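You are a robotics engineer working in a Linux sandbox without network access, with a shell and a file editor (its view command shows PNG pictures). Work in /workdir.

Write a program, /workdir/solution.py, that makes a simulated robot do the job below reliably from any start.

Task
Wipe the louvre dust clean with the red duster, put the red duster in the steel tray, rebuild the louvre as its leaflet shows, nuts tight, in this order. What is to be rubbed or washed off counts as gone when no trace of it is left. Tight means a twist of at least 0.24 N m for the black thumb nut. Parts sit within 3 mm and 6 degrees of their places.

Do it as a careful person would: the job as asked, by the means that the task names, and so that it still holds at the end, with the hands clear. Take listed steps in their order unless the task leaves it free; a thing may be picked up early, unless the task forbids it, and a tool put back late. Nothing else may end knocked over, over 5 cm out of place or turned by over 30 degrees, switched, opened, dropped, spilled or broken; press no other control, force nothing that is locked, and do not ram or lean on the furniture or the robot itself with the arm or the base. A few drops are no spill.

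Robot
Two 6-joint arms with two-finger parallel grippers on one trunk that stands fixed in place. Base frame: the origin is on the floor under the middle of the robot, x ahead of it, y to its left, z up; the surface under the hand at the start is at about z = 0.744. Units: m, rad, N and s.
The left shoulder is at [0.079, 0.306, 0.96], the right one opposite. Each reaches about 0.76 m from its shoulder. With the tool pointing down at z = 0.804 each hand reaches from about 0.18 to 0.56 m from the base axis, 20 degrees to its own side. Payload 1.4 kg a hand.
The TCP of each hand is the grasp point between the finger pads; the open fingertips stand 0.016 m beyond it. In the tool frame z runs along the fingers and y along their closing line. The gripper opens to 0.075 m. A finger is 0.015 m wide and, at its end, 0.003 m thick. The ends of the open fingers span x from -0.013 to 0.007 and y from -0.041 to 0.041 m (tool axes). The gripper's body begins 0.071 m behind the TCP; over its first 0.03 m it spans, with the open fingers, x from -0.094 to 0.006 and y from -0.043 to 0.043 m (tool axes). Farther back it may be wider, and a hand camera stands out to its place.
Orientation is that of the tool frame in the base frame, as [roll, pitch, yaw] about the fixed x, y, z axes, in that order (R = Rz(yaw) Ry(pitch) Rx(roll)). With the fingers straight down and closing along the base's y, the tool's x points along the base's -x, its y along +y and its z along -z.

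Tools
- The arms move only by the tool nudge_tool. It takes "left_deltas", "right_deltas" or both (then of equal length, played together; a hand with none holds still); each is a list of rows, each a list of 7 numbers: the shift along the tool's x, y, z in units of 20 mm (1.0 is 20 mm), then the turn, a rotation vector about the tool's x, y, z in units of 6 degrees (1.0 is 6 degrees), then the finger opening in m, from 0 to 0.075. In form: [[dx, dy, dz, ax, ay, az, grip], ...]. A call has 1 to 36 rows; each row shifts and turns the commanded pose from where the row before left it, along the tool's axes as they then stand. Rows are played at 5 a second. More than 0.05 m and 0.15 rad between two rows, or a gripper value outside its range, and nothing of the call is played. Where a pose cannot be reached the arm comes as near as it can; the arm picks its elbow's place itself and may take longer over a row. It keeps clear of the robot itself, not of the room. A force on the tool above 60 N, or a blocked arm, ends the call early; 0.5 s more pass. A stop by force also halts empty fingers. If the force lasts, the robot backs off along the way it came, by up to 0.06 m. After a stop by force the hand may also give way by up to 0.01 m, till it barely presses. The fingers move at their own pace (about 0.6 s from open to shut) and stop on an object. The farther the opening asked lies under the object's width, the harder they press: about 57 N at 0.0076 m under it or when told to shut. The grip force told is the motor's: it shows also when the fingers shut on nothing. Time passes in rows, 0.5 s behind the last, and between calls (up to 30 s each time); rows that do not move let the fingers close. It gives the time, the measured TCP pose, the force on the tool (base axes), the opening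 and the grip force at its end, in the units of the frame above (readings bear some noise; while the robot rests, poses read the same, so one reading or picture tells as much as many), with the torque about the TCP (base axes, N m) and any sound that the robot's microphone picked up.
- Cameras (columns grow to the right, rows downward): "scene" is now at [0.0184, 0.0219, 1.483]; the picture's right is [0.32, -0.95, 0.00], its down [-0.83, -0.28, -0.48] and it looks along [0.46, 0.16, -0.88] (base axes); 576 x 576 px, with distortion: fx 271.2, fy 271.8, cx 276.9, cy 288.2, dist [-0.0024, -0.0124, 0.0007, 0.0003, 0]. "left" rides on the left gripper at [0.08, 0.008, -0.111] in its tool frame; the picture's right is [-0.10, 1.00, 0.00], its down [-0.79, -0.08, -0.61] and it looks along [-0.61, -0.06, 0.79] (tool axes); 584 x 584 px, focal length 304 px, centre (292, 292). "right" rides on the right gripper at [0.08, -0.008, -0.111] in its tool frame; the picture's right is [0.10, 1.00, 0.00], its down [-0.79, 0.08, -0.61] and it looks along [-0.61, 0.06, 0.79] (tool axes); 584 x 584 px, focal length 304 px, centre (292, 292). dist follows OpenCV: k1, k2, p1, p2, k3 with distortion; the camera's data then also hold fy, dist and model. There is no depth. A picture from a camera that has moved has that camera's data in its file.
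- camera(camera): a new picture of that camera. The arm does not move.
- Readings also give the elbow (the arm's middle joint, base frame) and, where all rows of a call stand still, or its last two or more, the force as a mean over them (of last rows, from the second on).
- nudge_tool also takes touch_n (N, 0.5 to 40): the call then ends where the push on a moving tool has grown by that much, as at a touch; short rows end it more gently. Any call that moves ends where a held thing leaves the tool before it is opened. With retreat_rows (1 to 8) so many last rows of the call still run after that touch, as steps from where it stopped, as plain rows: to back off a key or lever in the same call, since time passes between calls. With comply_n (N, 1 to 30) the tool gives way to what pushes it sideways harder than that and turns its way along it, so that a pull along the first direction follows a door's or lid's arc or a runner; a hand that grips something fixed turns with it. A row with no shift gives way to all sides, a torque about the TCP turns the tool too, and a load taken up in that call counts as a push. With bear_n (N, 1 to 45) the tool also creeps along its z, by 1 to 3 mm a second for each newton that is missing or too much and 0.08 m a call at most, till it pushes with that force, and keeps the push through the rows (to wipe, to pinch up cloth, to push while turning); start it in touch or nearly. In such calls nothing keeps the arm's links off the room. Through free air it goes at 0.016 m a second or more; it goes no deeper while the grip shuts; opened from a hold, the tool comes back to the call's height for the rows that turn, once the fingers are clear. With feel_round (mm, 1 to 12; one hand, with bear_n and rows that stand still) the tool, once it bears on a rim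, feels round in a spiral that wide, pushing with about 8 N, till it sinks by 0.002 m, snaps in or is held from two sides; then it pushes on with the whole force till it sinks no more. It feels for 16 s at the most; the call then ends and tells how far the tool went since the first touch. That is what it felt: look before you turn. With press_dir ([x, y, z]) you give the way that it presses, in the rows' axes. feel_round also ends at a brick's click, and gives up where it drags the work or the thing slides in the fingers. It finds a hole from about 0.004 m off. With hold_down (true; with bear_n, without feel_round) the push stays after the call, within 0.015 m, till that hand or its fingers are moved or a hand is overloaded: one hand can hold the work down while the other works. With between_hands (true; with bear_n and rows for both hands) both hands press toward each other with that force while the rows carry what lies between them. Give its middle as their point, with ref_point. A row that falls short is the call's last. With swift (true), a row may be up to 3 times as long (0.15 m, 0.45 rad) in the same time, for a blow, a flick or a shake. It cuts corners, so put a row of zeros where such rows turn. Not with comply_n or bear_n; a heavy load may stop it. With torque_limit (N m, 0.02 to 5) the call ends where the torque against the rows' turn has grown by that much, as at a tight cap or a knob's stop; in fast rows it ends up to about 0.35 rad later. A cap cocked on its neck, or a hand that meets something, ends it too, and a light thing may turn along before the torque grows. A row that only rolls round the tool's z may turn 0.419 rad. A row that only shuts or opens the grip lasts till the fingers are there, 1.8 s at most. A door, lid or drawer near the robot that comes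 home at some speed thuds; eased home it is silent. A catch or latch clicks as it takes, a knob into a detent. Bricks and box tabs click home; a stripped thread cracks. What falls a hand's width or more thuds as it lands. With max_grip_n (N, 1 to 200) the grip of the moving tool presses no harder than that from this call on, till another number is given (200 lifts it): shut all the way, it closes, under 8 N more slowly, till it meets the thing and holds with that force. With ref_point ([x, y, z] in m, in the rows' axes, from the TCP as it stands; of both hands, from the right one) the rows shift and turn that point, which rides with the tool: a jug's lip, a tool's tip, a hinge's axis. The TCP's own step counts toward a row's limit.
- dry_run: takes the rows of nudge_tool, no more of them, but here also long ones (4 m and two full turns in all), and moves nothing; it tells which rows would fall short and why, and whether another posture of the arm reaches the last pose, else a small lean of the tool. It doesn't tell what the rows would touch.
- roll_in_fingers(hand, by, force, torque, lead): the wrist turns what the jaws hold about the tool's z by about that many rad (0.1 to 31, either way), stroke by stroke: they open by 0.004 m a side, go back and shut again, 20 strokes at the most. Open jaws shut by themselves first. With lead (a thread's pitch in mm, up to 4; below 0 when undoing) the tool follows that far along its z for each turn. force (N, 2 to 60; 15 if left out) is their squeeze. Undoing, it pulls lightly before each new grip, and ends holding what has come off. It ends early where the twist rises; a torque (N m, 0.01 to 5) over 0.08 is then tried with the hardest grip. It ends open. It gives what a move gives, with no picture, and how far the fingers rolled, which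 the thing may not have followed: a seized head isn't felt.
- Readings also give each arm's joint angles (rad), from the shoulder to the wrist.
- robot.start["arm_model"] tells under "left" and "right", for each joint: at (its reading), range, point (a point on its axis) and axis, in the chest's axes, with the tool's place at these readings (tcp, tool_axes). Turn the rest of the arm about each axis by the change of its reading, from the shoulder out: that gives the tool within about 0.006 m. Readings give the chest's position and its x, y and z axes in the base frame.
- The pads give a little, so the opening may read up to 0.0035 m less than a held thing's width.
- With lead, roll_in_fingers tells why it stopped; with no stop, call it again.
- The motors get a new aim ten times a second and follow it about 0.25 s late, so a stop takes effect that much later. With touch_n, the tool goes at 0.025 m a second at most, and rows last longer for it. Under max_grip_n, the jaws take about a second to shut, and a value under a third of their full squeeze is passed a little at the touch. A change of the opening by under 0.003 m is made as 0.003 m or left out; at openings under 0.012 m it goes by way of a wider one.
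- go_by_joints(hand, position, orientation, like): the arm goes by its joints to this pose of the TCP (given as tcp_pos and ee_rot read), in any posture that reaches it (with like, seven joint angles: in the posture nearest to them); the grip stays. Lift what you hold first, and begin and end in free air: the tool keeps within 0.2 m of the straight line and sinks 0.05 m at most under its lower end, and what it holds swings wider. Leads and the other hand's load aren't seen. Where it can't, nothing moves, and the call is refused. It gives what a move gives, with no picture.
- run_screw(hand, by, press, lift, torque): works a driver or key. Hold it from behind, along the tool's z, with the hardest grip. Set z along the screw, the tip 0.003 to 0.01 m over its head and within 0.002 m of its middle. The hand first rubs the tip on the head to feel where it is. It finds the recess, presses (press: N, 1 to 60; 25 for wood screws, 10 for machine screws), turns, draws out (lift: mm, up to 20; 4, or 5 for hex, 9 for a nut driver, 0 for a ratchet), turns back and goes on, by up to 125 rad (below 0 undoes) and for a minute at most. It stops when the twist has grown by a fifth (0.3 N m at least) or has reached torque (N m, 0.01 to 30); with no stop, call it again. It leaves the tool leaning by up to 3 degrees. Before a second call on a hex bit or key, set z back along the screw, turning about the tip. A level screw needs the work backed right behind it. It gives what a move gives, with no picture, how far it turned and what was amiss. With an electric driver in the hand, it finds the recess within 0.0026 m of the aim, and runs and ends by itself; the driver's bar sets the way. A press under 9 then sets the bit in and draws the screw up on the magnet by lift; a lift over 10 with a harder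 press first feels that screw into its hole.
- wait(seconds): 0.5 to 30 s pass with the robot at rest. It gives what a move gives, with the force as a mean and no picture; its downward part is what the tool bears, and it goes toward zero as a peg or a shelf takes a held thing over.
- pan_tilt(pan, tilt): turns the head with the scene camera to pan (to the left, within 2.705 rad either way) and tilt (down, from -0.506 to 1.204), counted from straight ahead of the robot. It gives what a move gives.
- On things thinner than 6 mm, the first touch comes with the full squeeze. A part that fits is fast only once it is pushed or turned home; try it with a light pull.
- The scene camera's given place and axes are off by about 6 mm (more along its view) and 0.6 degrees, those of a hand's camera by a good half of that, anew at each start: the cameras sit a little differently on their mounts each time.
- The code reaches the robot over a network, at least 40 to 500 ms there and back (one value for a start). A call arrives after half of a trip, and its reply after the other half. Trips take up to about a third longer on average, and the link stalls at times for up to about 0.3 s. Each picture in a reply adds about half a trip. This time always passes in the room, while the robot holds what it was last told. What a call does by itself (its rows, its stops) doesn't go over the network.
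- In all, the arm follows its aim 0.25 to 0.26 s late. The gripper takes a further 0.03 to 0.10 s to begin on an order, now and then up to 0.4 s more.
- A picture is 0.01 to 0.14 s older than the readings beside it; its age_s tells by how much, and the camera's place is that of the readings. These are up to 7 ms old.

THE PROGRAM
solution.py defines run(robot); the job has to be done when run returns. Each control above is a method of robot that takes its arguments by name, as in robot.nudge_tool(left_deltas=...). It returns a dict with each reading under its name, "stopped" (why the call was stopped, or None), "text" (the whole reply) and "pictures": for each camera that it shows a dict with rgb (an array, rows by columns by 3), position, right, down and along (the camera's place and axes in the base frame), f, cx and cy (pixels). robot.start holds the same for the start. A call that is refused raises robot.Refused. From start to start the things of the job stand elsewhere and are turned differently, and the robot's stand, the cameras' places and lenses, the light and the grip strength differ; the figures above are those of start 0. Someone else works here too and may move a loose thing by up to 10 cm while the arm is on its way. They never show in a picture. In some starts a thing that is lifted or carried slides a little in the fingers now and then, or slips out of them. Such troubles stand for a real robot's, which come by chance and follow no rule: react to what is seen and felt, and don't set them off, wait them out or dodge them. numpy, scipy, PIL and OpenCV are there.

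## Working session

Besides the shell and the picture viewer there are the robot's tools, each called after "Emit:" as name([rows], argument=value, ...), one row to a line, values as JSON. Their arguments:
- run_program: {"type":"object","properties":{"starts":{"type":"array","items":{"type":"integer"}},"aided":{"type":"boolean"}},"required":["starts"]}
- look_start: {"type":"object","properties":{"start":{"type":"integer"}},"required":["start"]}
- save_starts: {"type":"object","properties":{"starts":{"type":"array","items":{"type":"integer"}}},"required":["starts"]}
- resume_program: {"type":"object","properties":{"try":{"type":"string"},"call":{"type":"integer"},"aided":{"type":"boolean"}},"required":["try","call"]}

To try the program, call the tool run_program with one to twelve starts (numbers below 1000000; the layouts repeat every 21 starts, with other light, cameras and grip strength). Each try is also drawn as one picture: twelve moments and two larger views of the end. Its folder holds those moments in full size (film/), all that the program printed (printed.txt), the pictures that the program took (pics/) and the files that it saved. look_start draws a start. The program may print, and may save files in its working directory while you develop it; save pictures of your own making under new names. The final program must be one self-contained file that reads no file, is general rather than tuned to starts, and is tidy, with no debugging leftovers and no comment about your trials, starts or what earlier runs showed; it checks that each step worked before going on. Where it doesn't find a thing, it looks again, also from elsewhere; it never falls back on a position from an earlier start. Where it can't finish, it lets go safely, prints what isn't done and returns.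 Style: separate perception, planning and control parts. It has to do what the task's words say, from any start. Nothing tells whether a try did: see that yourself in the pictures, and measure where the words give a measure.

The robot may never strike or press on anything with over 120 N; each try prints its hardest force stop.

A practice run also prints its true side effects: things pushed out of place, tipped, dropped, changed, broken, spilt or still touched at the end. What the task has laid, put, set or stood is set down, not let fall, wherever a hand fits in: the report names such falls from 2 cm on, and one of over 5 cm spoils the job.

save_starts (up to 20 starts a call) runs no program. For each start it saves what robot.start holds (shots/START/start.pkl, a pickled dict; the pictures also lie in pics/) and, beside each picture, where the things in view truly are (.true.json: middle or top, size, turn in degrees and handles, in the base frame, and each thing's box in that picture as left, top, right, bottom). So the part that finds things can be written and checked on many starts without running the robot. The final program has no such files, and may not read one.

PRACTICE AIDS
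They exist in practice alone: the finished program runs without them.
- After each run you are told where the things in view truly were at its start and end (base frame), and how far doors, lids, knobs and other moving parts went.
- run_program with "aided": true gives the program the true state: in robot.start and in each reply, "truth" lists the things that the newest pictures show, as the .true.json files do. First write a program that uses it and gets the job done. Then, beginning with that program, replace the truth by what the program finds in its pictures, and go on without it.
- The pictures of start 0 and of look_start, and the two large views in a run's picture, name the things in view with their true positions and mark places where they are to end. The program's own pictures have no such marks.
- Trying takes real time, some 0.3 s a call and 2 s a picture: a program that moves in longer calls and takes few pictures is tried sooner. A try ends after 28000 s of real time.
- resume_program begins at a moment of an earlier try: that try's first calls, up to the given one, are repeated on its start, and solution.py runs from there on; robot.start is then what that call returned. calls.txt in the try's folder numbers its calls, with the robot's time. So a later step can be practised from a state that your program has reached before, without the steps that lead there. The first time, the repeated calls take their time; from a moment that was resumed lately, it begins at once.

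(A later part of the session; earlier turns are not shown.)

View /workdir/v/a.png

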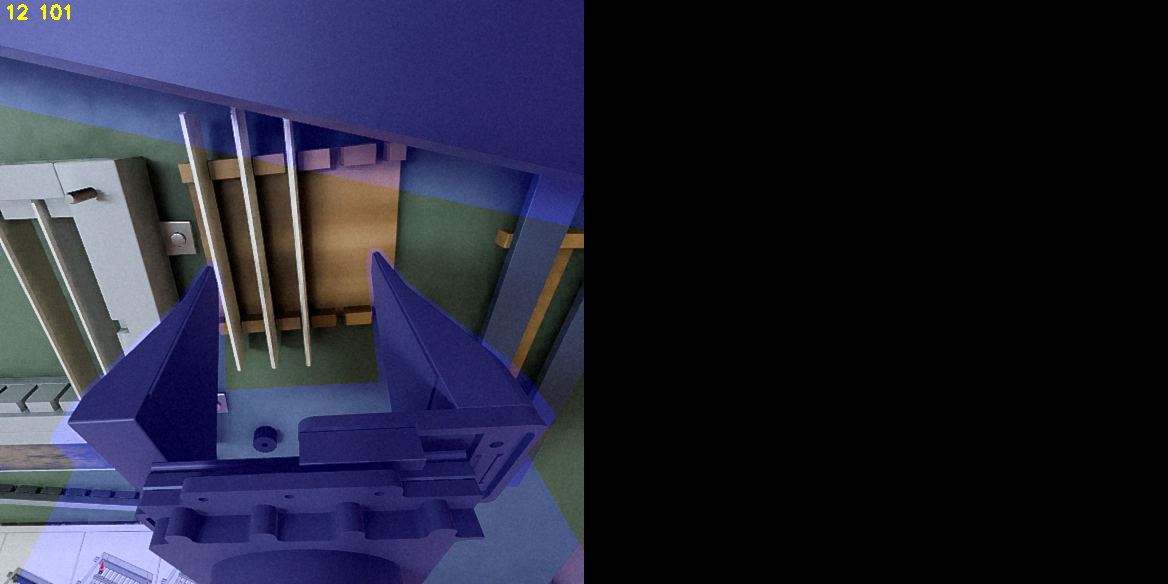

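```bash
cd /workdir && ./lg 036_start112 0 111 pic | grep -E "stock|grasp|held|^1[01][01] pic" | cut -c1-220; cat src/50_finding.py
```

```text
5 stock duster(162-282) tray(48-504) strip(58411) strip(61470) vane(5-302) vane(-12-225) vane(-7-251) vane(-1-276) vane(-41234) vane(-45312) vane(-40208) vane(-43260) vane(-44287) bar(25932) nut(147321) nut(-23) nut(1931
17 stock nut(146324) [1 1 2 9 1 3]
19 stock nut(149322) nut(196150) nut(-22) [1 1 2 9 1 3]
21 stock nut(-32) nut(17486) nut(-158-526) nut(195151) nut(-128-595) nut(-153-474) [1 1 2 9 1 7]
23 stock nut(-23) [1 1 2 9 1 7]
26 stock nut(-22) [1 1 2 9 1 7]
26 grasp left 0.0 [-3.3 3.6 -17.2] yaw -60.0 tilt 10.0 roll 0.0 -> [157.7 220.6 -16.5] yaw -15.0 tilt 10.0 roll 0.0 |[-1.4 1 -0.6] 0.2
35 held True fit 27/27/44 [0 0.1 0 0.8 -0.1 -0.1] ['true' ([147.4 322.3 -30.0] 0)] mine [157.3 217.9 -6.4 -15.3] |[-1.3 0.2 1.6] 6.0
41 stock [1 1 2 9 1 7]
43 stock [1 1 2 9 1 7]
45 stock [1 1 2 9 1 7]
48 stock vane(-43283) vane(-42254) vane(-45311) [1 1 2 9 1 7]
48 grasp left 3.12 [-27.1 312.4 -5.9] yaw 2.9 tilt -20.0 roll 0.0 -> [18.3 112 -3.7] yaw -0.0 tilt -20.0 roll 0.0 |[-2.2 -0.2 -0.2] 1.8
58 held True fit 53/73/150 [0 0 0 0 0 0] ['true' ([59.2 113 22.0] 2)] mine [60.2 112.8 23.6 0.3]
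73 stock vane(-44286) vane(-41257) vane(-41233) [1 1 2 8 1 7]
73 grasp left 2.53 [-12.4 287.2 -5.7] yaw 2.9 tilt -10.0 roll 0.0 -> [31.4 84 -3.1] yaw -0.0 tilt -10.0 roll 0.0 |[-1.8 -0.2 -0.4] 0.4
83 held True fit 44/64/150 [-0.1 0.1 0 0 0 -0] ['true' ([53.7 85.5 22.0] 2)] mine [52.4 85 23.9 0]
101 pic left [-49.9 257 53.3] yaw 2.9 tilt -10.2 roll 0.5 frame (133 133) rest [0.02 -0.1 0.15 0.06 0.28 0.31]
101 stock vane(-42260) vane(-40234) vane(-39207) [1 1 2 7 1 7]
101 grasp left 2.5 [-10.7 262 -5.4] yaw 2.9 tilt -10.0 roll 0.0 -> [31.4 56 -3.1] yaw -0.0 tilt -10.0 roll 0.0 |[-1.6 0.6 -0.2] 2.0
111 pic left [82.6 56.1 33.6] yaw 0.0 tilt -10.1 roll 0.1 frame (265 293) rest [-0.32 0.06 -0.02 0.24 -0.38 -0.05]
111 held True fit 41/68/150 [0 0.1 0 -0.1 0.1 0.1] ['true' ([54.1 56.6 23.0] 1)] mine [77.5 55.6 24 0.1]


# ======================================================================================================
# Perception: finding things
# ======================================================================================================

BARE_FRAME = np.array([(u, v, 0) for u in range(-60, 61, 10) for v in (-158, -150, 150, 158)]
                      + [(u, v, 0) for u in (107, 113) for v in range(-150, 151, 10)]) * MM
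BARE_TABLE = np.array([(u, v, -36) for u in (-135, -40, 0, 40, 225) for v in range(-110, 111, 10)]) * MM
WORK_AREA = (-0.22, 0.64, -0.72, 0.72)


def find_frame(picture):
    """The frame's pose in the base frame from a scene picture, or None."""
    view = TopView(picture, 0.744 - TABLE, (0.1, 0.8, -0.6, 0.8), 0.005)
    whiteness = picture.rgb.min(2)
    whiteness = np.clip(whiteness / np.percentile(view.read(whiteness)[view.seen], 95), 0, 1)
    rails = [(-103, -75, -165, 165), (75, 119, -165, 165), (-103, 158, -165, -132), (-103, 158, 132, 165)]
    places = view.matches(whiteness, rails, [(-130, 185, -190, 190)], span(45, 3) * DEG, 0.1, (20, 20), 4)
    fits = [Fit(picture, FRAME, place, spread((0.6, 0.6, 2), (6, 6, 10))) for place in places]
    best = max(fits, key=lambda fit: fit.matched, default=None)
    return best.place if best and best.matched > 0.6 * best.total else None


def white_in(picture, screens):
    """The colour of the frame's top in this picture, or None if too little of it shows."""
    points = BARE_FRAME[picture.shows(BARE_FRAME, screens)]
    if len(points) < 12:
        return None
    colours = picture.read(picture.raw, picture.project(points))
    white = np.median(colours[colours.sum(1) >= np.median(colours.sum(1))], 0)
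    return white / white.mean() if 60 < white.max() < 248 else None


def opened(mask, cells):
    return cv2.morphologyEx(mask.astype(np.uint8), cv2.MORPH_OPEN, np.ones((cells, cells), np.uint8)) > 0


def closed(mask, cells):
    return cv2.morphologyEx(mask.astype(np.uint8), cv2.MORPH_CLOSE, np.ones((cells, cells), np.uint8)) > 0


def largest_patch(mask):
    labels, count = ndimage.label(mask)
    return labels == np.bincount(labels[mask]).argmax() if count else mask


def find_furniture(picture):
    """The table's extent, and blocks for the leaflet that leans on it behind the frame."""
    view = TopView(picture, TABLE, WORK_AREA, 0.004)
    hue = cv2.GaussianBlur(view.read(hue_of(picture)), (0, 0), 1)
    own_hue = np.median(picture.read(hue_of(picture), picture.project(BARE_TABLE[picture.shows(BARE_TABLE, FRAME_BLOCKS)])), 0)
    green = norm(hue - own_hue) < 0.42 * norm(own_hue)
    cells = view.points[opened(green & (view.points[..., 0] > -0.1), 5)]
    table = np.array([-0.16, np.percentile(cells[:, 0], 99.9), *np.percentile(cells[:, 1], [0.05, 99.95])])
    light = picture.tone("light")
    return table, find_leaflet(picture, light > 1.25 * np.median(view.read(light)[green]), max(table[1], 0.4))


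def find_leaflet(picture, bright, far_edge):
    """A block for the leaflet, in a list that is empty if no leaflet is seen."""
    view = TopView(picture, TABLE, (0.19, far_edge, -0.6, 0.6), 0.008)
    feet = view.matches(bright, [(0, 140, -215, 215)], [(-40, 140, -270, 270)], span(30, 3) * DEG, 0.25, (60, 60), 2)
    fits = [Fit(picture, LEAFLET, foot @ LEAFLET_LEAN, spread((0.2, 2, 2), (10, 15, 1)), foot) for foot in feet]
    return [Box(fit.place @ pose([0.15, 0, 0.004]), (0.31, 0.445, 0.2)) for fit in sorted(fits, key=lambda fit: -fit.matched)[:1]]


class Search:
    """How one kind of part is looked for: by its colour in a top view first, then by its edges."""

    def __init__(self, part, colour, least, level, count, step, border, yaws, leans=(0,)):
        self.part, self.colour, self.least, self.level, self.count = part, colour, least, level * MM, count
        self.step, self.yaws, self.leans = step * MM, yaws * DEG, leans
        length, width = part.size[:2] / 2 / MM
        self.inside = [(-length, length, -width, width)]
        self.around = [(-length - border, length + border, -width - border, width + border)]
        self.apart = (1.6 * length, max(1.6 * width, 12))

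    def overlap(self, place, other):
        return (np.abs(place_of(inv(place) @ other)[:2]) < np.array(self.apart) * MM).all()

    def rough_places(self, picture, area, most, screens=FRAME_BLOCKS):
        view = TopView(picture, self.level, area, 4 * self.step)
        if not view.seen.any():
            return []
        cells, reach = view.points[view.seen][:, :2], self.part.size[0] / 4 + 0.01
        low, high = np.maximum(cells.min(0) - reach, area[::2]), np.minimum(cells.max(0) + reach, area[1::2])
        view = TopView(picture, self.level, np.c_[low, high].ravel(), self.step, screens)
        return view.matches(picture.tone(self.colour), self.inside, self.around, self.yaws, self.least, self.apart, most)

    def fit(self, picture, place):
        """The part fitted near a rough place. In a close view a long part has to show an end."""
        fit = Fit(picture, self.part, place, spread((0.1, 0.1, 1.2), (2 + 25 * self.part.size[0], 2 + self.step / MM / 2, 1)))
        if fit.share < 0.25 or norm(picture.eye - place_of(place)) > 0.5:
            return fit
        results = []
        for lean in self.leans:
            doubt = spread((len(self.leans) / 2, 0.1, 0.5), (0.5, 1.5, 0.7))
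            place = Fit(picture, self.part, fit.place @ pose(rotation=rot_about(0, lean * DEG)), doubt).place
            place, plainness = by_ends([picture], self.part, place, self.part.tones + ["off table"], self.part.size[0] / 5)
            results.append((Fit(picture, self.part, place, doubt / 4), plainness))
        fit, plainness = max(results, key=lambda result: result[0].share + result[1])
        return fit if plainness > 0.5 else None

    def fits(self, picture, area):
        """All such parts within an area, the plainest first."""
        fits, found = filter(None, (self.fit(picture, place) for place in self.rough_places(picture, area, self.count + 4))), []
        for fit in sorted(filter(self.holds, fits), key=lambda fit: -fit.matched):
            if not any(self.overlap(other.place, fit.place) for other in found):
                found.append(fit)
        return found[:self.count]

    def holds(self, fit):
        """Whether a fit shows enough of the part's edges, its colour all along it and the table round it."""
        if fit.seen < 0.35 * fit.total or fit.share < 0.5:
            return False
        if not len(self.part.stand):
            ring = along_edges(ring_of(rectangle(*self.around[0])), 3 * MM)[0] - self.part.size[2] * UP
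            green = fit.picture.share_of("table", apply(fit.place, ring))
            if green is not None and green < 0.4:
                return False
        points = apply(fit.place, self.part.top())
        shares = [fit.picture.share_of(self.colour, piece) for piece in np.split(points, 4)]
        shares = [share for share in shares if share is not None]
        return len(shares) > 1 and np.mean(shares) > self.least and min(shares) > 0.25 * np.mean(shares)


class NutSearch(Search):
    def fit(self, picture, place):
        """The nut fitted near a rough place. A shadow is as dark as a nut, but it keeps the table's hue."""
        for doubt in (5, 2):
            fit = Fit(picture, NUT, place, spread(0.1, (doubt, doubt, 1)))
            place = fit.place
        green = picture.share_of("table", apply(place, NUT.top()))
        return fit if green is not None and green < 0.15 + 0.6 * norm(picture.eye - place_of(place)) else None


SEARCHES = {search.part: search for search in (
    Search(STRIP, "blue", 0.3, level=-18, count=2, step=4, border=14, yaws=span(40, 2)),
    Search(VANE, "beige", 0.1, level=-2.5, count=9, step=2, border=6, yaws=span(30, 1.5), leans=(0, -18, 18)),
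    Search(BAR, "grey", 0.25, level=-20, count=1, step=3, border=22, yaws=90 + span(60, 2)),
    NutSearch(NUT, "black", 0.25, level=-23, count=6, step=2, border=12, yaws=np.zeros(1)))}


def find_tray(picture, area):
    """The tray's pose, or None. Of all that has its size, it alone is smooth inside, or else holds the duster."""
    view = TopView(picture, TABLE + 0.012, area, 0.004)
    length, width = TRAY.size[:2] / 2 / MM
    roughness = norm(np.dstack(np.gradient(np.log(cv2.GaussianBlur(view.read(picture.tone("light")), (0, 0), 0.7) + 10))))
    roughness[ndimage.binary_dilation(view.read(picture.tone("red")) > 0.5, iterations=2)] = 0
    for place in view.matches(picture.tone("steel") + 0.7 * picture.tone("red"), [(-length, length, -width, width)],
                              [(-length - 16, length + 16, -width - 16, width + 16)], span(88, 4) * DEG, 0.3, (100, 100), 4):
        floor = (np.abs(apply(inv(place), view.points)[..., :2]) < 0.3 * TRAY.size[:2]).all(-1)
        steel = picture.share_of("steel", view.points[TRAY.box(place).distance(view.points) < 0.001])
        if view.seen[floor].sum() * view.step ** 2 > 0.22 * TRAY.size[:2].prod() and np.median(roughness[floor & view.seen]) < 0.04 and steel and steel > 0.15:
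            return raised(place, TABLE + TRAY.size[2] - view.z)
    return None


def find_duster(picture, area):
    """The points of the table that the duster covers and how far each lies from its hem, or None."""
    view = TopView(picture, TABLE + 0.015, area, 0.004)
    red = largest_patch(closed(opened((view.read(picture.tone("red")) > 0.5) & view.seen, 3), 5))
    if red.sum() * view.step ** 2 < 0.004:
        return None
    return view.points[red], ndimage.distance_transform_edt(ndimage.binary_fill_holes(red))[red] * view.step


BAND = np.stack(grid(np.arange(123, 151, 1.5), np.arange(-102, 103, 1.5), [0]), -1) * MM
BAND = BAND[np.abs(BAND[:, 1]) < 0.085 + 0.7 * (BAND[:, 0] - 0.119)]


def dust_in(picture):
    """For each point of the blue band: whether it is seen steeply enough to judge it, and whether it is dusty."""
    pixels = picture.project(BAND)
    near_duster = cv2.dilate(opened(picture.tone("red") > 0.3, 3).astype(np.float32), np.ones((15, 15)))
    steep = picture.eye[2] > 0.6 * norm(picture.eye - BAND)
    seen = picture.shows(BAND) & steep & (picture.read(near_duster, pixels) == 0)
    if seen.sum() < 60:
        return seen & False, seen & False
    tan = picture.read(cv2.GaussianBlur(-hue_of(picture).sum(2), (0, 0), 1.5), pixels)
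    return seen, seen & (tan > min(np.percentile(tan[seen], 40) + 0.2, -0.12))


class Thing:
    """A part and where it was last seen. It is astray if it lies neither in its seat nor as loose parts are laid out."""

    def __init__(self, part, place, fitted=False, astray=False):
        self.part, self.place, self.fitted, self.astray = part, place, fitted, astray
        self.stand = [] if fitted or astray else part.stand_under(place)

    def box(self, margin=0.0):
        return self.part.box(self.place, margin)

    def moved(self, way):
        return Thing(self.part, shifted(self.place, way))

    def is_same_as(self, other):
        search = SEARCHES.get(self.part)
        return search is None or search.count == 1 or search.overlap(self.place, other.place)


class Cloth(Thing):
    def __init__(self, points, hem_distances):
        super().__init__(DUSTER, pose([*points.mean(0)[:2], TABLE + DUSTER.size[2]]))
        self.points, self.hem_distances = points, hem_distances

    def moved(self, way):
        return Cloth(self.points + way, self.hem_distances)

    def lies_in(self, tray, share):
        local = apply(inv(tray.place), self.points)[:, :2]
        return (np.abs(local) < TRAY.size[:2] / 2 + 0.008).all(1).mean() > share and norm(local.mean(0)) < 0.035


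def upright(part, place):
    """The pose that a leaning part takes when it is set upright."""
    foot = apply(place, [-0.7 * part.size[2] * UP])[0]
    return flat_pose(foot[0], foot[1], place[2, 3], yaw_of(place))


def things_in(picture, part, area):
    if part is DUSTER:
        cloth = find_duster(picture, area)
        return [] if cloth is None else [Cloth(*cloth)]
    if part is TRAY:
        place = find_tray(picture, area)
        return [] if place is None else [Thing(TRAY, place)]
    return [Thing(part, upright(part, fit.place)) for fit in SEARCHES[part].fits(picture, area)]


def ends_of(part, place):
    return apply(place, np.outer([-0.5, 0.5], [part.size[0], 0, 0]))


def coincide(part, place, other):
    local = ends_of(part, inv(other) @ place)
    return abs(local[:, 0].mean()) < 0.5 * part.size[0] and (abs(local[:, 1].mean()) if part is NUT else np.abs(local[:, 1]).max()) < 0.016


def fit_to_views(pictures, part, place, doubt, **options):
    """One pose that suits several pictures, and the share of the part's edges that they show there."""
    for picture in pictures:
        fit = Fit(picture, part, place, doubt, **options)
        place, doubt = fit.place, np.linalg.inv(np.linalg.inv(doubt) + fit.information / 4) + spread(0.05, 0.15)
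    fits = [Fit(picture, part, place, spread((0.3, 0.1, 0.1), 0.3), **options) for picture in pictures]
    return place, np.mean([fit.share if fit.seen > 0.15 * fit.total else 0.3 for fit in fits])


def seated_place(pictures, part, goal, misfits, tones, screens):
    """Where a part is seen that should be in its seat, or None. Either end may have missed by one of the misfits."""
    results = []
    for near, far in itertools.product(np.vstack([np.zeros(3), *misfits]), repeat=2):
        if min(near[2], far[2]) > 0.015:
            continue
        _, yaw, pitch = (far - near) / part.size[0]
        missed = near.any() or far.any()
        place = goal @ pose((near + far) / 2, rot_about(2, yaw) @ rot_about(1, -pitch))
        doubt = spread((0.5, min(0.003 / part.size[0] / DEG, 1), 0.25 + 0.5 * missed), (0.7 + 2 * missed, 0.5 + missed, 2))
        place, share = fit_to_views(pictures, part, place, doubt, screens=FRAME_CORE + screens, tones=tones)
        results.append((share - 0.06 * missed, place))
    share, place = max(results, key=lambda result: result[0])
    coloured = part is not STRIP or any((picture.share_of("blue", apply(place, part.top())) or 0) > 0.2 for picture in pictures)
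    return place if share > 0.3 and coloured else None


def held_place(picture, part, place, pads, tones):
    """Where a part is seen in the fingers, or None. It may have slid, and a wide part shows if it has pivoted too."""
    if part is NUT:
        fit = Fit(picture, NUT, place, spread((0.3, 0.7, 0.1), (2.5, 0.4, 0.7)), tones=tones)
        return fit.place if fit.share > 0.45 + 45 * norm(fit.motion[3:]) else None
    results = []
    for pitch in (0, 4, -4, 8, -8):
        doubt = spread((0.3, 1.5 if pitch else 0.7, 0.1), (0.8, 0.4, 0.7))
        fit = Fit(picture, part, pads @ pose(rotation=rot_about(1, pitch * DEG)) @ inv(pads) @ place, doubt, tones=tones)
        guess, plainness = by_ends([picture], part, fit.place, tones, 0.04)
        has_end = plainness > 0.36 or picture.shows(ends_of(part, fit.place)).any()
        fit = Fit(picture, part, guess if has_end else fit.place, doubt / 2, tones=tones)
        results.append((fit.share + 0.3 * plainness - 0.04 * abs(pitch), fit, plainness))
        if results[0][1].share > 0.7 or part is not STRIP:
            break
    _, fit, plainness = max(results, key=lambda result: result[0])
    lacks_end = plainness < 0.2 and picture.shows(ends_of(part, fit.place)).any()
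    return fit.place if fit.share > 0.42 and not lacks_end else None
```

```bash
cd /workdir && cat dev/t29.py dev/t42.py; grep -n "def by_ends" -A32 src/30_pictures.py; cd dev; python t29.py 584 2 036_start112 111,131 2>&1 | tail -3
```

```text
from dv import *
ims=[]
for run,ns in zip(sys.argv[3::2],sys.argv[4::2]):
    for r in data(run)['pics']:
        if r['n'] in eval(f'[{ns}]'): ims.append(label(cv2.resize(canvas(getpic(run,r),blind=True),(int(sys.argv[1]),)*2,interpolation=cv2.INTER_AREA),f"{run[-2:]} {r['n']}"))
sheet(ims,'a',int(sys.argv[2]))
"""t42 PARTS [every]: held_place against the truth, from shifted guesses"""
from dv import *
import re,multiprocessing as mp
cv2.setNumThreads(1)
num=lambda s:[float(x) for x in re.findall(r'-?\d+\.?\d*',s)]
WANT=eval('['+sys.argv[1]+']');EVERY=int(sys.argv[2]) if len(sys.argv)>2 else 1
def one(run):
    step='';cases={};out=[]
    for l in open(f'/workdir/keep/{run}/log.txt'):
        m=re.match(r'\[(\d+)\] +(.*)',l)
        if not m: continue
        t=m[2]
        if 'CHECKPOINT' in t: step=t
        P=[P for P in WANT if P.name in step]
        if P and t.startswith('held') and "'true'," in t:
            a,b=num(t.split('true')[1]),num(t.split('mine')[1])
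            if norm(np.array(a[:3])-b[:3])<45: cases[int(m[1])]=P[0],a,b
    for r in data(run)['pics']:
        if r['n'] in cases and (r['n']%EVERY==0 or cases[r['n']][0] is not VANE):
            P,a,b=cases[r['n']];p=getpic(run,r)
            T=flat_pose(b[0]/1e3,b[1]/1e3,b[2]/1e3+P.size[2]/2,b[3]*DEG);T=T@pose([(np.array(a[:3])-b[:3])@T[:3,0]/1e3,0,0])
            res=[]
            for s in (0,12,-12,28,-28):
                Q=held_place(p,P,T@pose([s*MM,0,0]),r['tool']@pose(Grip.PAD),SEATS[P].tones,*([0.04] if 'reach' in held_place.__code__.co_varnames[:held_place.__code__.co_argcount] else []))
                res.append(np.nan if Q is None else (inv(T)@Q@pose(-P.size[2]/2*UP))[0,3]*1000)
            out.append((P.name,run,r['n'],res,p.shows(ends_of(P,T)).any()))
    return out
runs=[f.split('/')[-1] for f in sorted(glob.glob('/workdir/keep/0[2-9]*')) if '026_' not in f]
with mp.Pool(2) as pool: R=sum(pool.map(one,runs,1),[])
for P in WANT:
    X=[r for r in R if r[0]==P.name];A=np.array([r[3] for r in X])
    print(P.name,len(A),'none',np.isnan(A).sum(0),'bad',(np.abs(A)>7.5).sum(0),'median',np.nanmedian(A[:,0]).round(1),'sd',np.std(A[:,0][np.abs(A[:,0])<4.5]).round(2))
    print('  ',*[f"{r[1][1:3]}_{r[1][9:]}:{r[2]}{np.round(r[3]).tolist()}".replace('.0','').replace(' ','') for r in X if (np.abs(r[3])>7.5).any() or np.isnan(r[3][0])][:22])
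295:def by_ends(pictures, part, place, tones, reach):
296-    """Slides a long part along itself to where its ends and holes stand out most. Also tells how much they do."""
297-    shifts = span(reach, 0.4 * MM)
298-    places, scores, support = place @ pose(np.outer(shifts, [1, 0, 0])), 0, -0.2 * np.abs(shifts) / reach
299-    for picture in pictures:
300-        ends, marks = part.end_features(apply(inv(place), [picture.eye])[0])
301-        scores += 2 * np.tanh(sharpness(picture, places, ends, tones) / 30).mean((0, 2))
302-        support += break_of_sides(picture, part, place, shifts, tones)
303-        for edges in marks:
304-            rises = np.abs(sharpness(picture, places, edges, ["dark", "bluish"])).max(0)
305-            scores += 0.3 * soft(np.median(rises, 1), 3, 14)
306-    best = np.argmax(scores + support)
307-    return places[best], scores[best] / len(pictures)
308-
309-
310-def spread(turn, shift):
311-    """The covariance of a motion, from its turns in degrees and its shifts in mm."""
312-    return np.diag(np.r_[np.broadcast_to(turn, 3) * DEG, np.broadcast_to(shift, 3) * MM] ** 2)
313-
314-
315-class TopView:
316-    """A picture seen from above, as it would be if all in it lay at one height."""
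317-
318-    def __init__(self, picture, z, area, step, solids=()):
319-        self.picture, self.z, self.step = picture, z, step
320-        us, vs = np.arange(area[0], area[1], step), np.arange(area[2], area[3], step)
321-        self.points = np.stack(np.meshgrid(us, vs, [z], indexing="ij"), -1)[:, :, 0]
322-        self.pixels, self.seen = picture.project(self.points), picture.shows(self.points)
323-        self.known = np.any([self.seen] + [box.distance(self.points) < 0 for box in solids], 0)
324-
325-    def read(self, image):
326-        return self.picture.read(np.asarray(image, np.float32), self.pixels)
327-
```

View /workdir/v/a.png

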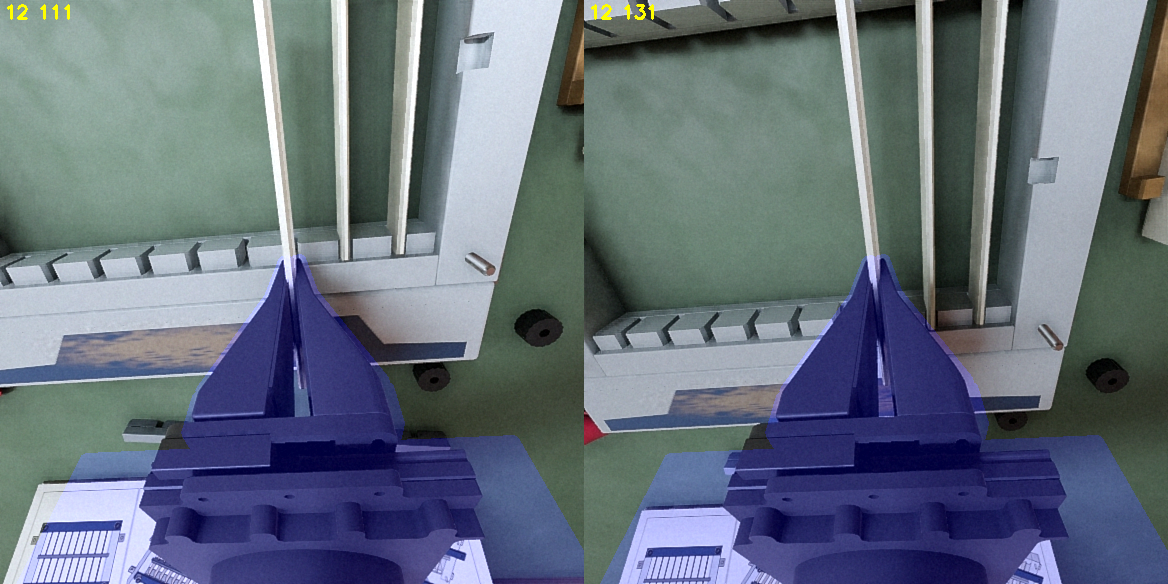

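```bash
cd /workdir && sed -n 262,294p src/30_pictures.py; grep -n "def shows" -A14 src/30_pictures.py;  grep -n "def read" -A6 src/30_pictures.py | head -8; cat > dev/t51.py <<'E'
from dv import *
run='036_start112'
r=[r for r in data(run)['pics'] if r['n']==111][0];p=getpic(run,r)
T=flat_pose(0.053,0.0556,0.037,0)
fit=Fit(p,VANE,T,spread((0.3,0.7,0.1),(0.8,.4,.7)),tones=SEATS[VANE].tones)
g,pl=by_ends([p],VANE,fit.place,SEATS[VANE].tones,0.04)
print(g[:3,3],pl,p.project(ends_of(VANE,g)),p.project(ends_of(VANE,fit.place)),p.shows(ends_of(VANE,fit.place)))
E
cd dev; python t51.py
```

```text
def sharpness(picture, places, edges, tones):
    """How abruptly each tone rises across edges, for each of some parallel places; zero where they do not show."""
    world = apply(places, edges[0])
    normals = picture.normals(world, edges[1] @ places[0, :3, :3].T)
    across = picture.project(world)[:, :, None] + normals[:, :, None] * np.array([1, 2, 5, -1, -2, -5])[:, None]
    values = np.array([picture.read(picture.tone(tone), across, np.nan) for tone in tones])
    near, wide = np.nan_to_num(values @ [1, 1, 0, -1, -1, 0]), np.nan_to_num(values @ [0, 0, 0.6, 0, 0, -0.6])
    return np.sign(near) * np.maximum(np.abs(near) - np.abs(wide), 0) * picture.shows(world)


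def sides_of(picture, part, places, stations, tones, blur=1.5):
    """How plainly a long part's two sides show at stations along it, for each of many places; and which are in view."""
    corners = np.stack(grid(stations, (-0.5, 0.5), (0, -1)), -1) * part.size
    pixels = picture.project(apply(places, corners)).reshape(len(places), -1, 4, 2)
    normals = picture.normals(place_of(places), places[:, :3, 0])[:, None]
    order = np.argsort((pixels[:, len(stations) // 2] * normals).sum(-1))
    left, right = (picture.agreement(pixels[np.arange(len(places)), :, order[:, corner]], side * normals, tones, blur)
                   for corner, side in ((0, 1), (3, -1)))
    return (left * right) ** 2, picture.shows(apply(places, corners[::4]))


def break_of_sides(picture, part, place, shifts, tones):
    """For each shift of a long part along itself, how much plainer its sides are just within its ends than beyond them."""
    stations = span(0.8, 0.005)
    plain, shown = (values[0] for values in sides_of(picture, part, place[None], stations, tones))
    if not shown.any():
        return 0
    probes = shifts[:, None, None, None] + np.multiply.outer([-1, 1], part.size[0] / 2 + np.outer([-1, 1], np.arange(3, 16) * MM))
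    return np.interp(probes / part.size[0], stations[shown], plain[shown]).mean(3).sum(1) @ [1, -1]


92:    def shows(self, points, screens=()):
93-        pixels = self.project(points).reshape(-1, 2)
94-        inside = ((pixels > 3) & (pixels < np.array(self.blind.shape[::-1]) - 4)).all(-1)
95-        columns, rows = np.where(inside[:, None], pixels + 0.5, 0).astype(int).T
96-        seen = (inside & (self.blind[rows, columns] == 0)).reshape(points.shape[:-1])
97-        seen &= self.in_camera(points)[..., 2] > 0.02
98-        for box in screens:
99-            seen &= ~box.hides(points, self.eye)
100-        return seen
101-
102-
103-def lightness(r, g, b):
104-    return 0.4 * r + 0.4 * g + 0.2 * b
105-
106-
68:    def read(image, pixels, outside=0):
69-        flat = np.clip(pixels, -9, 9999).astype(np.float32).reshape(len(pixels), -1, 2)
70-        values = [cv2.remap(image, rows, None, cv2.INTER_LINEAR, borderValue=outside) for rows in np.array_split(flat, len(flat) // 30000 + 1)]
71-        return np.concatenate(values).reshape(pixels.shape[:-1] + image.shape[2:])
72-
73-    def cover(self, blocks, margin):
74-        """Marks the pixels behind convex blocks, each given by its corners."""
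--
[0.07 0.06 0.04] 0.35262564651776407 [[259.39  -5.24]
 [304.11 410.8 ]] [[249.78 -94.55]
 [301.58 387.27]] [False False]
```

```bash
cd /workdir && python - <<'E'
import sys;sys.path.insert(0,'dev')
from ed import *
sub('50',("has_end = plainness > 0.36 or picture.shows(ends_of(part, fit.place)).any()","has_end = picture.shows(ends_of(part, np.array([fit.place, guess])[:1 + (plainness > 0.45)])).any()"))
E
python dev/build.py log.py job.py "REPS=8;ERR=(2.5,2,2,0.7)" x4.py "RESUME=('036_start115',303)"; cd dev; (timeout 3000 python t42.py VANE,BAR,STRIP 4 > /tmp/t42.txt 2>&1 &)
```

```text
(no output)
```

Emit:
resume_program(try="036_start115", call=303, aided=true)

```text
start 115: the program ran to its end; ended at 927 s after 226 calls; force stops 0; side effects: none; picture: runs/037_start115/film.png
truly, at the start (base frame, m): red duster middle [0.515, -0.155, 0.756], its own corners [[0.454, -0.097, 0.754], [0.47, -0.179, 0.744], [0.487, -0.244, 0.754], [0.605, -0.165, 0.747]], 43% lying open; louvre dust middle [0.554, 0.144, 0.779], turned -104.0 degrees; steel tray top [0.344, -0.277, 0.747], turned -90.0 degrees; washed vane middle [0.455, 0.492, 0.764], turned -99.0 degrees; washed vane middle [0.452, 0.467, 0.764], turned -99.0 degrees; washed vane middle [0.448, 0.441, 0.764], turned -99.0 degrees; washed vane middle [0.444, 0.415, 0.764], turned -99.0 degrees; washed vane middle [0.44, 0.39, 0.764], turned -99.0 degrees; washed vane middle [0.364, -0.058, 0.764], turned -102.0 degrees; washed vane middle [0.359, -0.083, 0.764], turned -102.0 degrees; washed vane middle [0.353, -0.109, 0.764], turned -102.0 degrees; washed vane middle [0.348, -0.134, 0.764], turned -102.0 degrees; tie bar middle [0.657, 0.202, 0.751], turned -103.0 degrees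; trim strip middle [0.59, 0.633, 0.758], turned -11.0 degrees; trim strip middle [0.579, 0.574, 0.758], turned -11.0 degrees; black thumb nut middle [0.443, 0.192, 0.749], turned 83.0 degrees
truly, at the end (base frame, m): red duster middle [0.515, -0.155, 0.756], its own corners [[0.454, -0.097, 0.754], [0.47, -0.179, 0.744], [0.487, -0.244, 0.754], [0.605, -0.165, 0.747]], 43% lying open; louvre dust middle [0.554, 0.144, 0.779], turned -104.0 degrees; washed vane middle [0.452, 0.285, 0.766], turned -104.0 degrees; washed vane middle [0.446, 0.257, 0.766], turned -104.0 degrees; washed vane middle [0.438, 0.231, 0.766], turned -104.0 degrees; washed vane middle [0.431, 0.204, 0.766], turned -104.0 degrees; washed vane middle [0.426, 0.176, 0.766], turned -104.0 degrees; washed vane middle [0.418, 0.149, 0.766], turned -104.0 degrees; washed vane middle [0.412, 0.122, 0.766], turned -104.0 degrees; washed vane middle [0.405, 0.094, 0.766], turned -104.0 degrees; washed vane middle [0.398, 0.067, 0.766], turned -104.0 degrees; tie bar middle [0.425, 0.176, 0.78], turned 76.0 degrees; trim strip middle [0.59, 0.633, 0.758], turned -11.0 degrees; trim strip middle [0.579, 0.574, 0.758], turned -11.0 degrees; black thumb nut middle [0.592, 0.44, 0.749], turned 113.0 degrees; black thumb nut middle [0.613, 0.01, 0.749], turned -150.0 degrees
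```

```bash
cd /workdir; ./bl 037 | cut -c1-130; ./lg 037_start115 303 380 | grep " mv"; cat /tmp/t42.txt
```

```text
037_start115 +++++
   [-0 -73.3 12.1] yaw 90.0 tilt 15.0 roll 0.0
  [467] held True fit 47/51/164 [-0 -0.1 0 0.1 0 0.1] ['true', ([-0.2, -12.2, 19.0], 0)] mine [0 -12.8 20.7 90.1]
  [477] mv [6.2 2.5 7.7] [3 0 2] T[4.2 3.3 15] y1 t13 h32
  [478] mv [6.4 -2 7.2] [3 1 3] T[2.3 2.8 14] y-0 t12 h31
  [479] mv [0.3 -0.6 6.7] [-0 -1 2] T[0.1 -0.8 15] y1 t13 h33
  [480] mv [0.2 -2.3 7.1] [-5 -3 4] T[0.3 -1.8 14] y1 t3 h29
  [481] mv [-2.9 1.7 8.5] [4 3 4] T[3.2 -5.2 8] y-0 t0 h16
  [481] RESULT False [1.9 1.6 0.4 -0.6] T[3.2 -5.2 8] y-0 t0 h16
++
7 of 8
339  mv [4.5 3.4 7.6] [-4 -1 2] T[4 4.3 15] y0 t13 h33
340  mv [5.8 -3.8 6.2] [1 2 1] T[-1.1 4.1 12] y0 t12 h32
341  mv [-0.5 0.5 3.2] [6 2 -1] T[-1.1 -0.1 8] y0 t13 h30
342  mv [-0.7 -0.5 1.9] [-3 -2 2] T[0.1 -0.8 8] y0 t3 h29
343  mv [1.7 0.8 3] [6 1 2] T[1.3 2.6 4] y0 t2 h23
345  mv [2.7 9.5 2.9] [-4 -3 -0] T[16.1 1.1 4] y-7 t2 h23
346  mv [3 -4.8 4.6] [1 0 -1] T[-0.4 1.1 1] y0 t1 h16
347  mv [-0.2 2 2] [-4 -2 0] T[0.6 1.4 1] y0 t0 h16
369  mv [4.6 3.6 7.7] [0 0 3] T[5.7 1.6 15] y0 t13 h33
370  mv [7.2 -4.6 6.5] [3 1 5] T[-0.9 3.1 15] y0 t13 h34
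371  mv [2.1 -1.4 3.5] [4 1 0] T[-2.1 -0.3 11] y1 t13 h35
372  mv [1.5 -2 1.6] [-4 -2 2] T[-1.1 -0.1 9] y1 t4 h33
373  mv [1.5 -1 2.5] [5 2 2] T[-0.1 0.2 4] y0 t2 h23
375  mv [1.6 1.9 3.1] [-3 -3 1] T[0.6 1.4 1] y0 t1 h16
376  mv [2.2 -7 3] [3 2 -1] T[-0.1 0.2 1] y0 t1 h16
377  mv [1.7 0.3 1.9] [-4 -3 0] T[0.6 1.4 1] y0 t0 h16
vane 187 none [ 0  1  1  7 12] bad [ 1  8 12  4 14] median 0.2 sd 0.74
   22_28:248[0,nan,-12,nan,-28] 22_28:272[0,13,-12,nan,-28] 22_31:392[1,1,nan,1,-28] 27_76:240[-0,4,-12,nan,-28] 27_76:264[-0,12,-12,nan,-28] 27_76:288[-0,12,-12,nan,-28] 27_97:312[-0,3,-12,nan,-28] 31_34:252[-0,12,-12,nan,-28] 31_49:308[-0,12,-12,26,-28] 31_49:348[-0,-0,-0,-0,-28] 32_112:100[8,8,8,8,8] 32_112:160[0,12,-12,24,-28] 32_112:196[-1,-1,-12,-1,-28] 33_133:128[0,12,-12,27,-28]
tie bar 123 none [ 6  8  7 11 19] bad [ 0  8  4  6 41] median 1.0 sd 1.79
   20_1:366[0,3,0,1,-28] 20_12:627[1,1,1,1,-28] 20_13:228[-1,-1,-1,-1,-28] 20_5:384[-0,-0,-0,-0,-28] 20_8:343[-0,12,-12,6,-14] 20_9:343[2,3,-2,3,-28] 22_14:336[-0,-0,-0,-0,-28] 22_15:354[nan,nan,nan,nan,nan] 22_18:590[4,3,3,3,-28] 22_18:666[2,3,3,2,-28] 22_18:704[2,2,2,2,-28] 22_25:346[-1,-1,-1,-1,-28] 22_26:373[0,0,0,0,-28] 22_30:325[0,1,1,1,-28] 23_42:325[2,2,3,2,-28] 23_43:354[4,4,4,3,-28] 23_51:323[2,3,2,3,-28] 23_56:332[-3,-3,-3,-3,-28] 23_56:346[-3,-3,-3,nan,-28] 23_57:321[6,8,7,8,5] 23_60:352[2,2,2,2,-28] 23_61:332[1,1,1,1,-19]
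trim strip 212 none [0 0 0 7 1] bad [ 1 18 21 12 25] median 1.3 sd 1.48
   20_12:663[1,1,-12,1,-28] 20_7:250[0,12,-12,nan,-28] 20_7:369[0,12,-12,28,-28] 22_25:398[-1,-1,-1,-1,-28] 22_26:402[1,1,1,1,-28] 22_28:450[1,1,1,1,-28] 22_28:488[-1,11,-12,nan,-28] 22_31:535[1,1,-12,1,-28] 23_44:386[0,12,-12,nan,-28] 23_45:427[1,1,-12,1,-28] 27_84:403[0,0,0,14,0] 31_49:533[1,1,1,1,-28] 31_49:563[-0,12,-12,24,-28] 32_105:547[0,12,-12,28,-28] 32_105:567[0,12,-12,28,-28] 32_105:586[-0,12,-12,28,-28] 32_106:548[-0,12,-12,nan,-28] 32_106:567[0,12,-12,nan,-28] 32_106:586[-0,12,-12,nan,-28] 32_107:527[17,20,-12,17,-28] 32_107:549[1,22,-12,16,-28] 32_107:573[1,14,-12,14,-28]
```

```bash
cd /workdir && python - <<'E'
import sys;sys.path.insert(0,'dev')
from ed import *
cut('85',"class BarLayer","class NutDriver",'''class BarLayer:
    """Lays the tie bar in. One lower corner leads: it has room in the near pocket, and is slid to that pocket's walls.

    A stance tells how far the corner is from the end wall, the side wall and the floor (mm), how the bar is rolled
    and pitched about it (degrees), and how hard it pushes toward the end wall, the side wall and the floor (N).
    """

    STANCES = np.array([(4.5, 4, 13, 12, 3, 0, 0, 0),
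                        (4.5, 4, 6, 12, 3, 0, 0, 3),
                        (4.5, 0, 5, 12, 3, 0, 4, 5),
                        (0, 0, 4, 12, 3, 5, 2, 6),
                        (0, 0, 0, 0, 3, 2, 2, 5),
                        (0, 0, 0, 0, 0.5, 4, 0, 4),
                        (-2, 0, 0, 0, 0.5, 5, 0, 2)])

    def __init__(self, arm, goal, in_hand):
        self.arm, self.side = arm, np.sign(place_of(inv(goal) @ arm.calibration.root)[1])
        corner = pose(BAR.size * [-0.5, 0.5 * self.side, -1])
        self.pocket, self.corner = goal @ corner, in_hand @ corner

    def tools(self, stances):
        turns = rot_about(1, -stances[..., 4] * DEG) @ rot_about(0, -self.side * stances[..., 3] * DEG)
        return self.pocket @ pose(stances[..., :3] * [1, -self.side, 1] * MM, turns) @ inv(self.corner)

    def move(self, start, end):
        stances = np.linspace(start, end, 5)[1:]
        forces = stances[:, 5:] * [-1, self.side, -1] @ self.pocket[:3, :3].T
        self.arm.play(self.arm.led(self.tools(stances)) + self.arm.strain(place_of(self.corner), forces))

    def lay_in(self):
        """Tells whether the near end went in. If so, the loosened fingers swing the bar so that its far end finds its pocket."""
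        arm = self.arm
        arm.poise(self.tools(self.STANCES[0]), place_of(self.corner), SEATS[BAR].play)
        for start, end in zip(self.STANCES, self.STANCES[1:]):
            self.move(start, end)
        along, aside, up = place_of(inv(self.pocket) @ arm.tool @ self.corner) * [1, -self.side, 1] / MM
        if up > 6:
            return False
        arm.let_go(BAR.size[1] + 0.003)
        swings = [(along - 0.5 * i, aside + swing, up - 1, 0, 0.5, 0, 0, 0) for i, swing in enumerate((0, 9, 0, -5, -10, 0))]
        for start, end in zip(swings, swings[1:]):
            self.move(start, end)
        return True


''')
sub('85',("        if self.grasp is None:\n            return False","        if self.grasp is None or self.grasp.arm.grip > 0:\n            return False"),
("arm.play([arm.q, arm.q], [arm.grip, thing.part.size[1] + 0.009])","arm.let_go(thing.part.size[1] + 0.009)"),
("self.arm.play([self.arm.q, self.arm.q], [self.arm.grip, Turning.OPENING], may_stop=True)","self.arm.let_go(Turning.OPENING, may_stop=True)"),
("clear=8, entry=8, shown_at","clear=8, entry=8, play=1.2, shown_at"),
("def swing(self, tool, pivot, angle, along, pitch=0.0):","def swing(self, tool, pivot, angle, along):"),
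(" @ pose(rotation=rot_about(1, pitch * DEG)) @ inv(pivot) @ tool"," @ inv(pivot) @ tool"))
s=open('src/70_arm.py').read().rstrip('\n')+'''

    def let_go(self, opening, may_stop=False):
        """Stops pressing, then opens the fingers."""
        self.play([self.q, self.q], [self.grip, opening], may_stop)
'''
open('src/70_arm.py','w').write(s)
sub('dev/x4.py',("s.corner.round(1)","(place_of(inv(s.pocket)@s.arm.tool@s.corner)*[1,-s.side,1]/MM).round(1)"))
s=open('dev/job.py').read().replace("_H={}\n","_H={}\nwrap_method(BarLayer,'move',lambda s,r,*a:_H.setdefault('mv',[]).append((place_of(inv(s.pocket)@s.arm.tool@s.corner)*[1,-s.side,1]/MM).round().astype(int)))\nwrap_method(BarLayer,'lay_in',lambda s,r:LOG('laid',r,*_H.pop('mv')[:6]))\n");open('dev/job.py','w').write(s)
E
./lg 033_start118 444 560 | grep -v -E "fingers" | cut -c1-200; ./sm 031 | grep -E "start(34|55|76|97)" | sed -E 's/ (v[1-9]|parts|tray|off)@[0-9]+//g' | cut -c1-500
```

```text
444 stock nut(384246) [1 1 2 0 0 4]
447 stock strip(44388) strip(41448) [1 1 2 0 0 4]
447 grasp left 0.87 [-32.4 382.9 -5.6] yaw 4.0 tilt 20.0 roll 0.0 -> [-40 76.2 14.1] yaw -90.0 tilt 20.0 roll 0.0 |[-0.9 -0.5 -0.3] 2.0
453  SLID strip [-4 2 2] tilt 1 h 57
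456 held True fit 81/101/220 [0 -0.1 0 0.1 0 0.1] ['true' ([-37.9 4.1 20.0] 1)] mine [-38.5 2.6 25.4 -89.5]
458  SLID strip [2 -3 2] tilt 1 h 6 |[1.8 -0.5 1.6] 0.6
463 grasp left 3.76 [-39.7 130.5 16.3] yaw -90.4 tilt 39.7 roll 5.0 -> [177 300.7 72.4] yaw -16.6 tilt 20.9 roll 4.7 |[-1.4 0.6 -1.7] 1.5
468 ROUTE GAP -32.5
469  SLID strip [3 -10 37] tilt 5 h 83
471  SLID strip [-7 1 10] tilt 7 h 54
474 held UNSEEN fit 57/163/220 [0 0 0 0.2 0.2 0.1] ['true' ([298.8 263 108.0] 7)] mine [293.7 270.5 65.2 -14.9]
474 drag left [175.7 301 68.4] yaw -16.6 tilt 20.9 roll 4.6 [-146.82 39.34 -0]
475  SLID strip [-2 3 -1] tilt 7 h 33 |[-3.6 0.2 -3.3] 0.7 |[-3.1 -0.4 -2] -0.2
478  SLID strip [0 3 2] tilt 7 h 71
479  SLID strip [-4 0 2] tilt 23 h 57
484 held UNSEEN fit 49/163/220 [0 -0.1 0 0.2 0.2 0.2] ['true' ([-45 56.6 77.0] 23)] mine [-41.7 44.4 31.7 -89.8] |[-2.7 1.8 0] 3.8
487  SLID strip [4 -1 -47] tilt 0 h 4
490 stock nut(107549) nut(167259) nut(380243) nut(-123176) [1 1 2 0 0 4]
492 stock nut(385246) [1 1 2 0 0 4]
495 grasp left 2.66 [-42 195.8 15] yaw -91.8 tilt 40.0 roll -0.0 -> [165.4 304.6 77.5] yaw -15.0 tilt 21.0 roll 0.0 |[-0.7 0.2 -0.6] 1.8
500 ROUTE GAP -28.0
501  SLID strip [5 -3 6] tilt 18 h 82
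503  SLID strip [-4 1 16] tilt 13 h 51
504 held True fit 153/181/220 [0 -0.1 0 -0.2 0 0.4] ['true' ([274.7 261.4 73.0] 13)] mine [278.8 260.5 73.2 -16.8]
504 drag left [168 304.3 79.1] yaw -15.0 tilt 9.5 roll 0.3 [-146.82 39.34 -0]
505  SLID strip [4 4 20] tilt 13 h 69
510  SLID strip [6 -1 -12] tilt 17 h 49 |[-32.9 2 34.3] 0.3
511  SLID strip [-12 1 3] tilt 17 h 11 |[-2.8 0.2 -3.5] -0.8
513  SLID strip [-4 2 0] tilt 2 h 55
518 held UNSEEN fit 47/98/220 [0 0 0 -0.1 0 -0.1] ['true' ([-40.6 -31.7 40.0] 2)] mine [-41.4 -38 29.9 -89.7] |[-3.4 2.3 -3.6] -0.2
521  SLID strip [2 -2 -5] tilt 0 h -1
524 stock nut(107549) nut(167259) nut(379243) nut(-123176) [1 1 2 0 0 4]
526 stock nut(384245) [1 1 2 0 0 4]
529 grasp left 3.67 [-42.8 113 17.3] yaw -90.4 tilt 39.6 roll -0.1 -> [164.7 304.2 77.5] yaw -15.0 tilt 21.0 roll 0.0 |[-0.9 -0.5 -0.2] 1.6
534 ROUTE GAP -34.3
535  SLID strip [5 -3 9] tilt 18 h 76
537  SLID strip [-5 -1 20] tilt 12 h 41
540 held UNSEEN fit 73/178/220 [0 -0.1 0 0 -0.1 0.2] ['true' ([279.4 264.1 77.0] 11)] mine [272 267.2 52.8 -16.1]
540 drag left [164.7 304.3 73.8] yaw -14.9 tilt 21.0 roll -0.2 [-146.82 39.34 -0]
541  SLID strip [-4 1 14] tilt 6 h 24
543  SLID strip [-5 0 14] tilt 1 h -4 |[-22.3 1.7 -8.7] 0.5 |[-2.4 0.9 -2] -0.3
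546  SLID strip [-4 2 2] tilt 23 h 54
551 held UNSEEN fit 39/172/220 [0 -0.2 0.1 0 0.2 0.1] ['true' ([-43.6 -25.1 83.0] 23)] mine [-43.1 -38 30.1 -89.9] |[-0.7 2.6 6.8] 7.6
554  MOVED strip [-45 -30] by [3 -4 0] 0
554  SLID strip [12 -2 -60] tilt 0 h 10
557 stock nut(107550) nut(167259) nut(380243) nut(-123176) [1 1 2 0 0 4]
559 stock nut(384245) [1 1 2 0 0 4]
031_start34 opening@48 <269 HUNT vane [0 -84 0 0] False> <269 !vane unseen> <276 HUNT vane [0 -84 0 0] False> bar@325 reach@357 <384 ROUTE GAP -29.2> <388 drag left [174.2 299.9 71.2]> <417 ROUTE GAP -19.3> <421 drag left [142.9 306.6 73.1]> s1@435 s2@468 n1@495 n2@553 n3@619 n4@678 <681 drag left [321 262.1 -16.1]> <707 !nut nogo> finish@800 <801 END t 1674.7 real 1789 left> 
031_start55 opening@48 <240 MOVED vane [-46 -259] by [0> <240 MOVED vane [-47 -287] by [0> bar@334 reach@366 <395 ROUTE GAP -28.3> <399 drag left [159.9 303.8 72.7]> <413 held UNSEEN fit 27/122/220 [> <429 ROUTE GAP -35.5> <433 drag left [164.7 305.7 73 ]> s1@450 s2@490 n1@518 n2@574 n3@633 n4@693 finish@748 <749 END t 1516.3 real 1660 left> 
031_start76 opening@48 <253 !vane nogo> <299 HUNT vane [0 -56 0 0] False> <299 !vane unseen> <306 HUNT vane [0 -56 0 0] False> <358 !vane nogo> <440 HUNT vane [0 -84 0 0] False> <440 !vane unseen> <447 HUNT vane [0 -84 0 0] False> bar@495 reach@529 <556 ROUTE GAP -24.9> <560 drag left [166 247.4 73.3] y> s1@574 <615 !strip nogo> <708 HUNT strip [87.5 0 6 90 ] (a> s2@708 n1@738 n2@798 n3@858 n4@919 <946 !nut nogo> finish@1002 <1003 END t 2287.6 real 2366 left> 
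031_start97 <48 !duster does not lie inside> opening@65 bar@328 reach@355 <383 ROUTE GAP -28.7> <387 drag left [171.5 299.9 74.9]> <415 ROUTE GAP -28.5> <419 drag left [159.2 302.5 76.9]> s1@433 s2@465 n1@496 n2@560 n3@617 n4@674 finish@733 <734 END t 1718.5 real 1835 left> 
```

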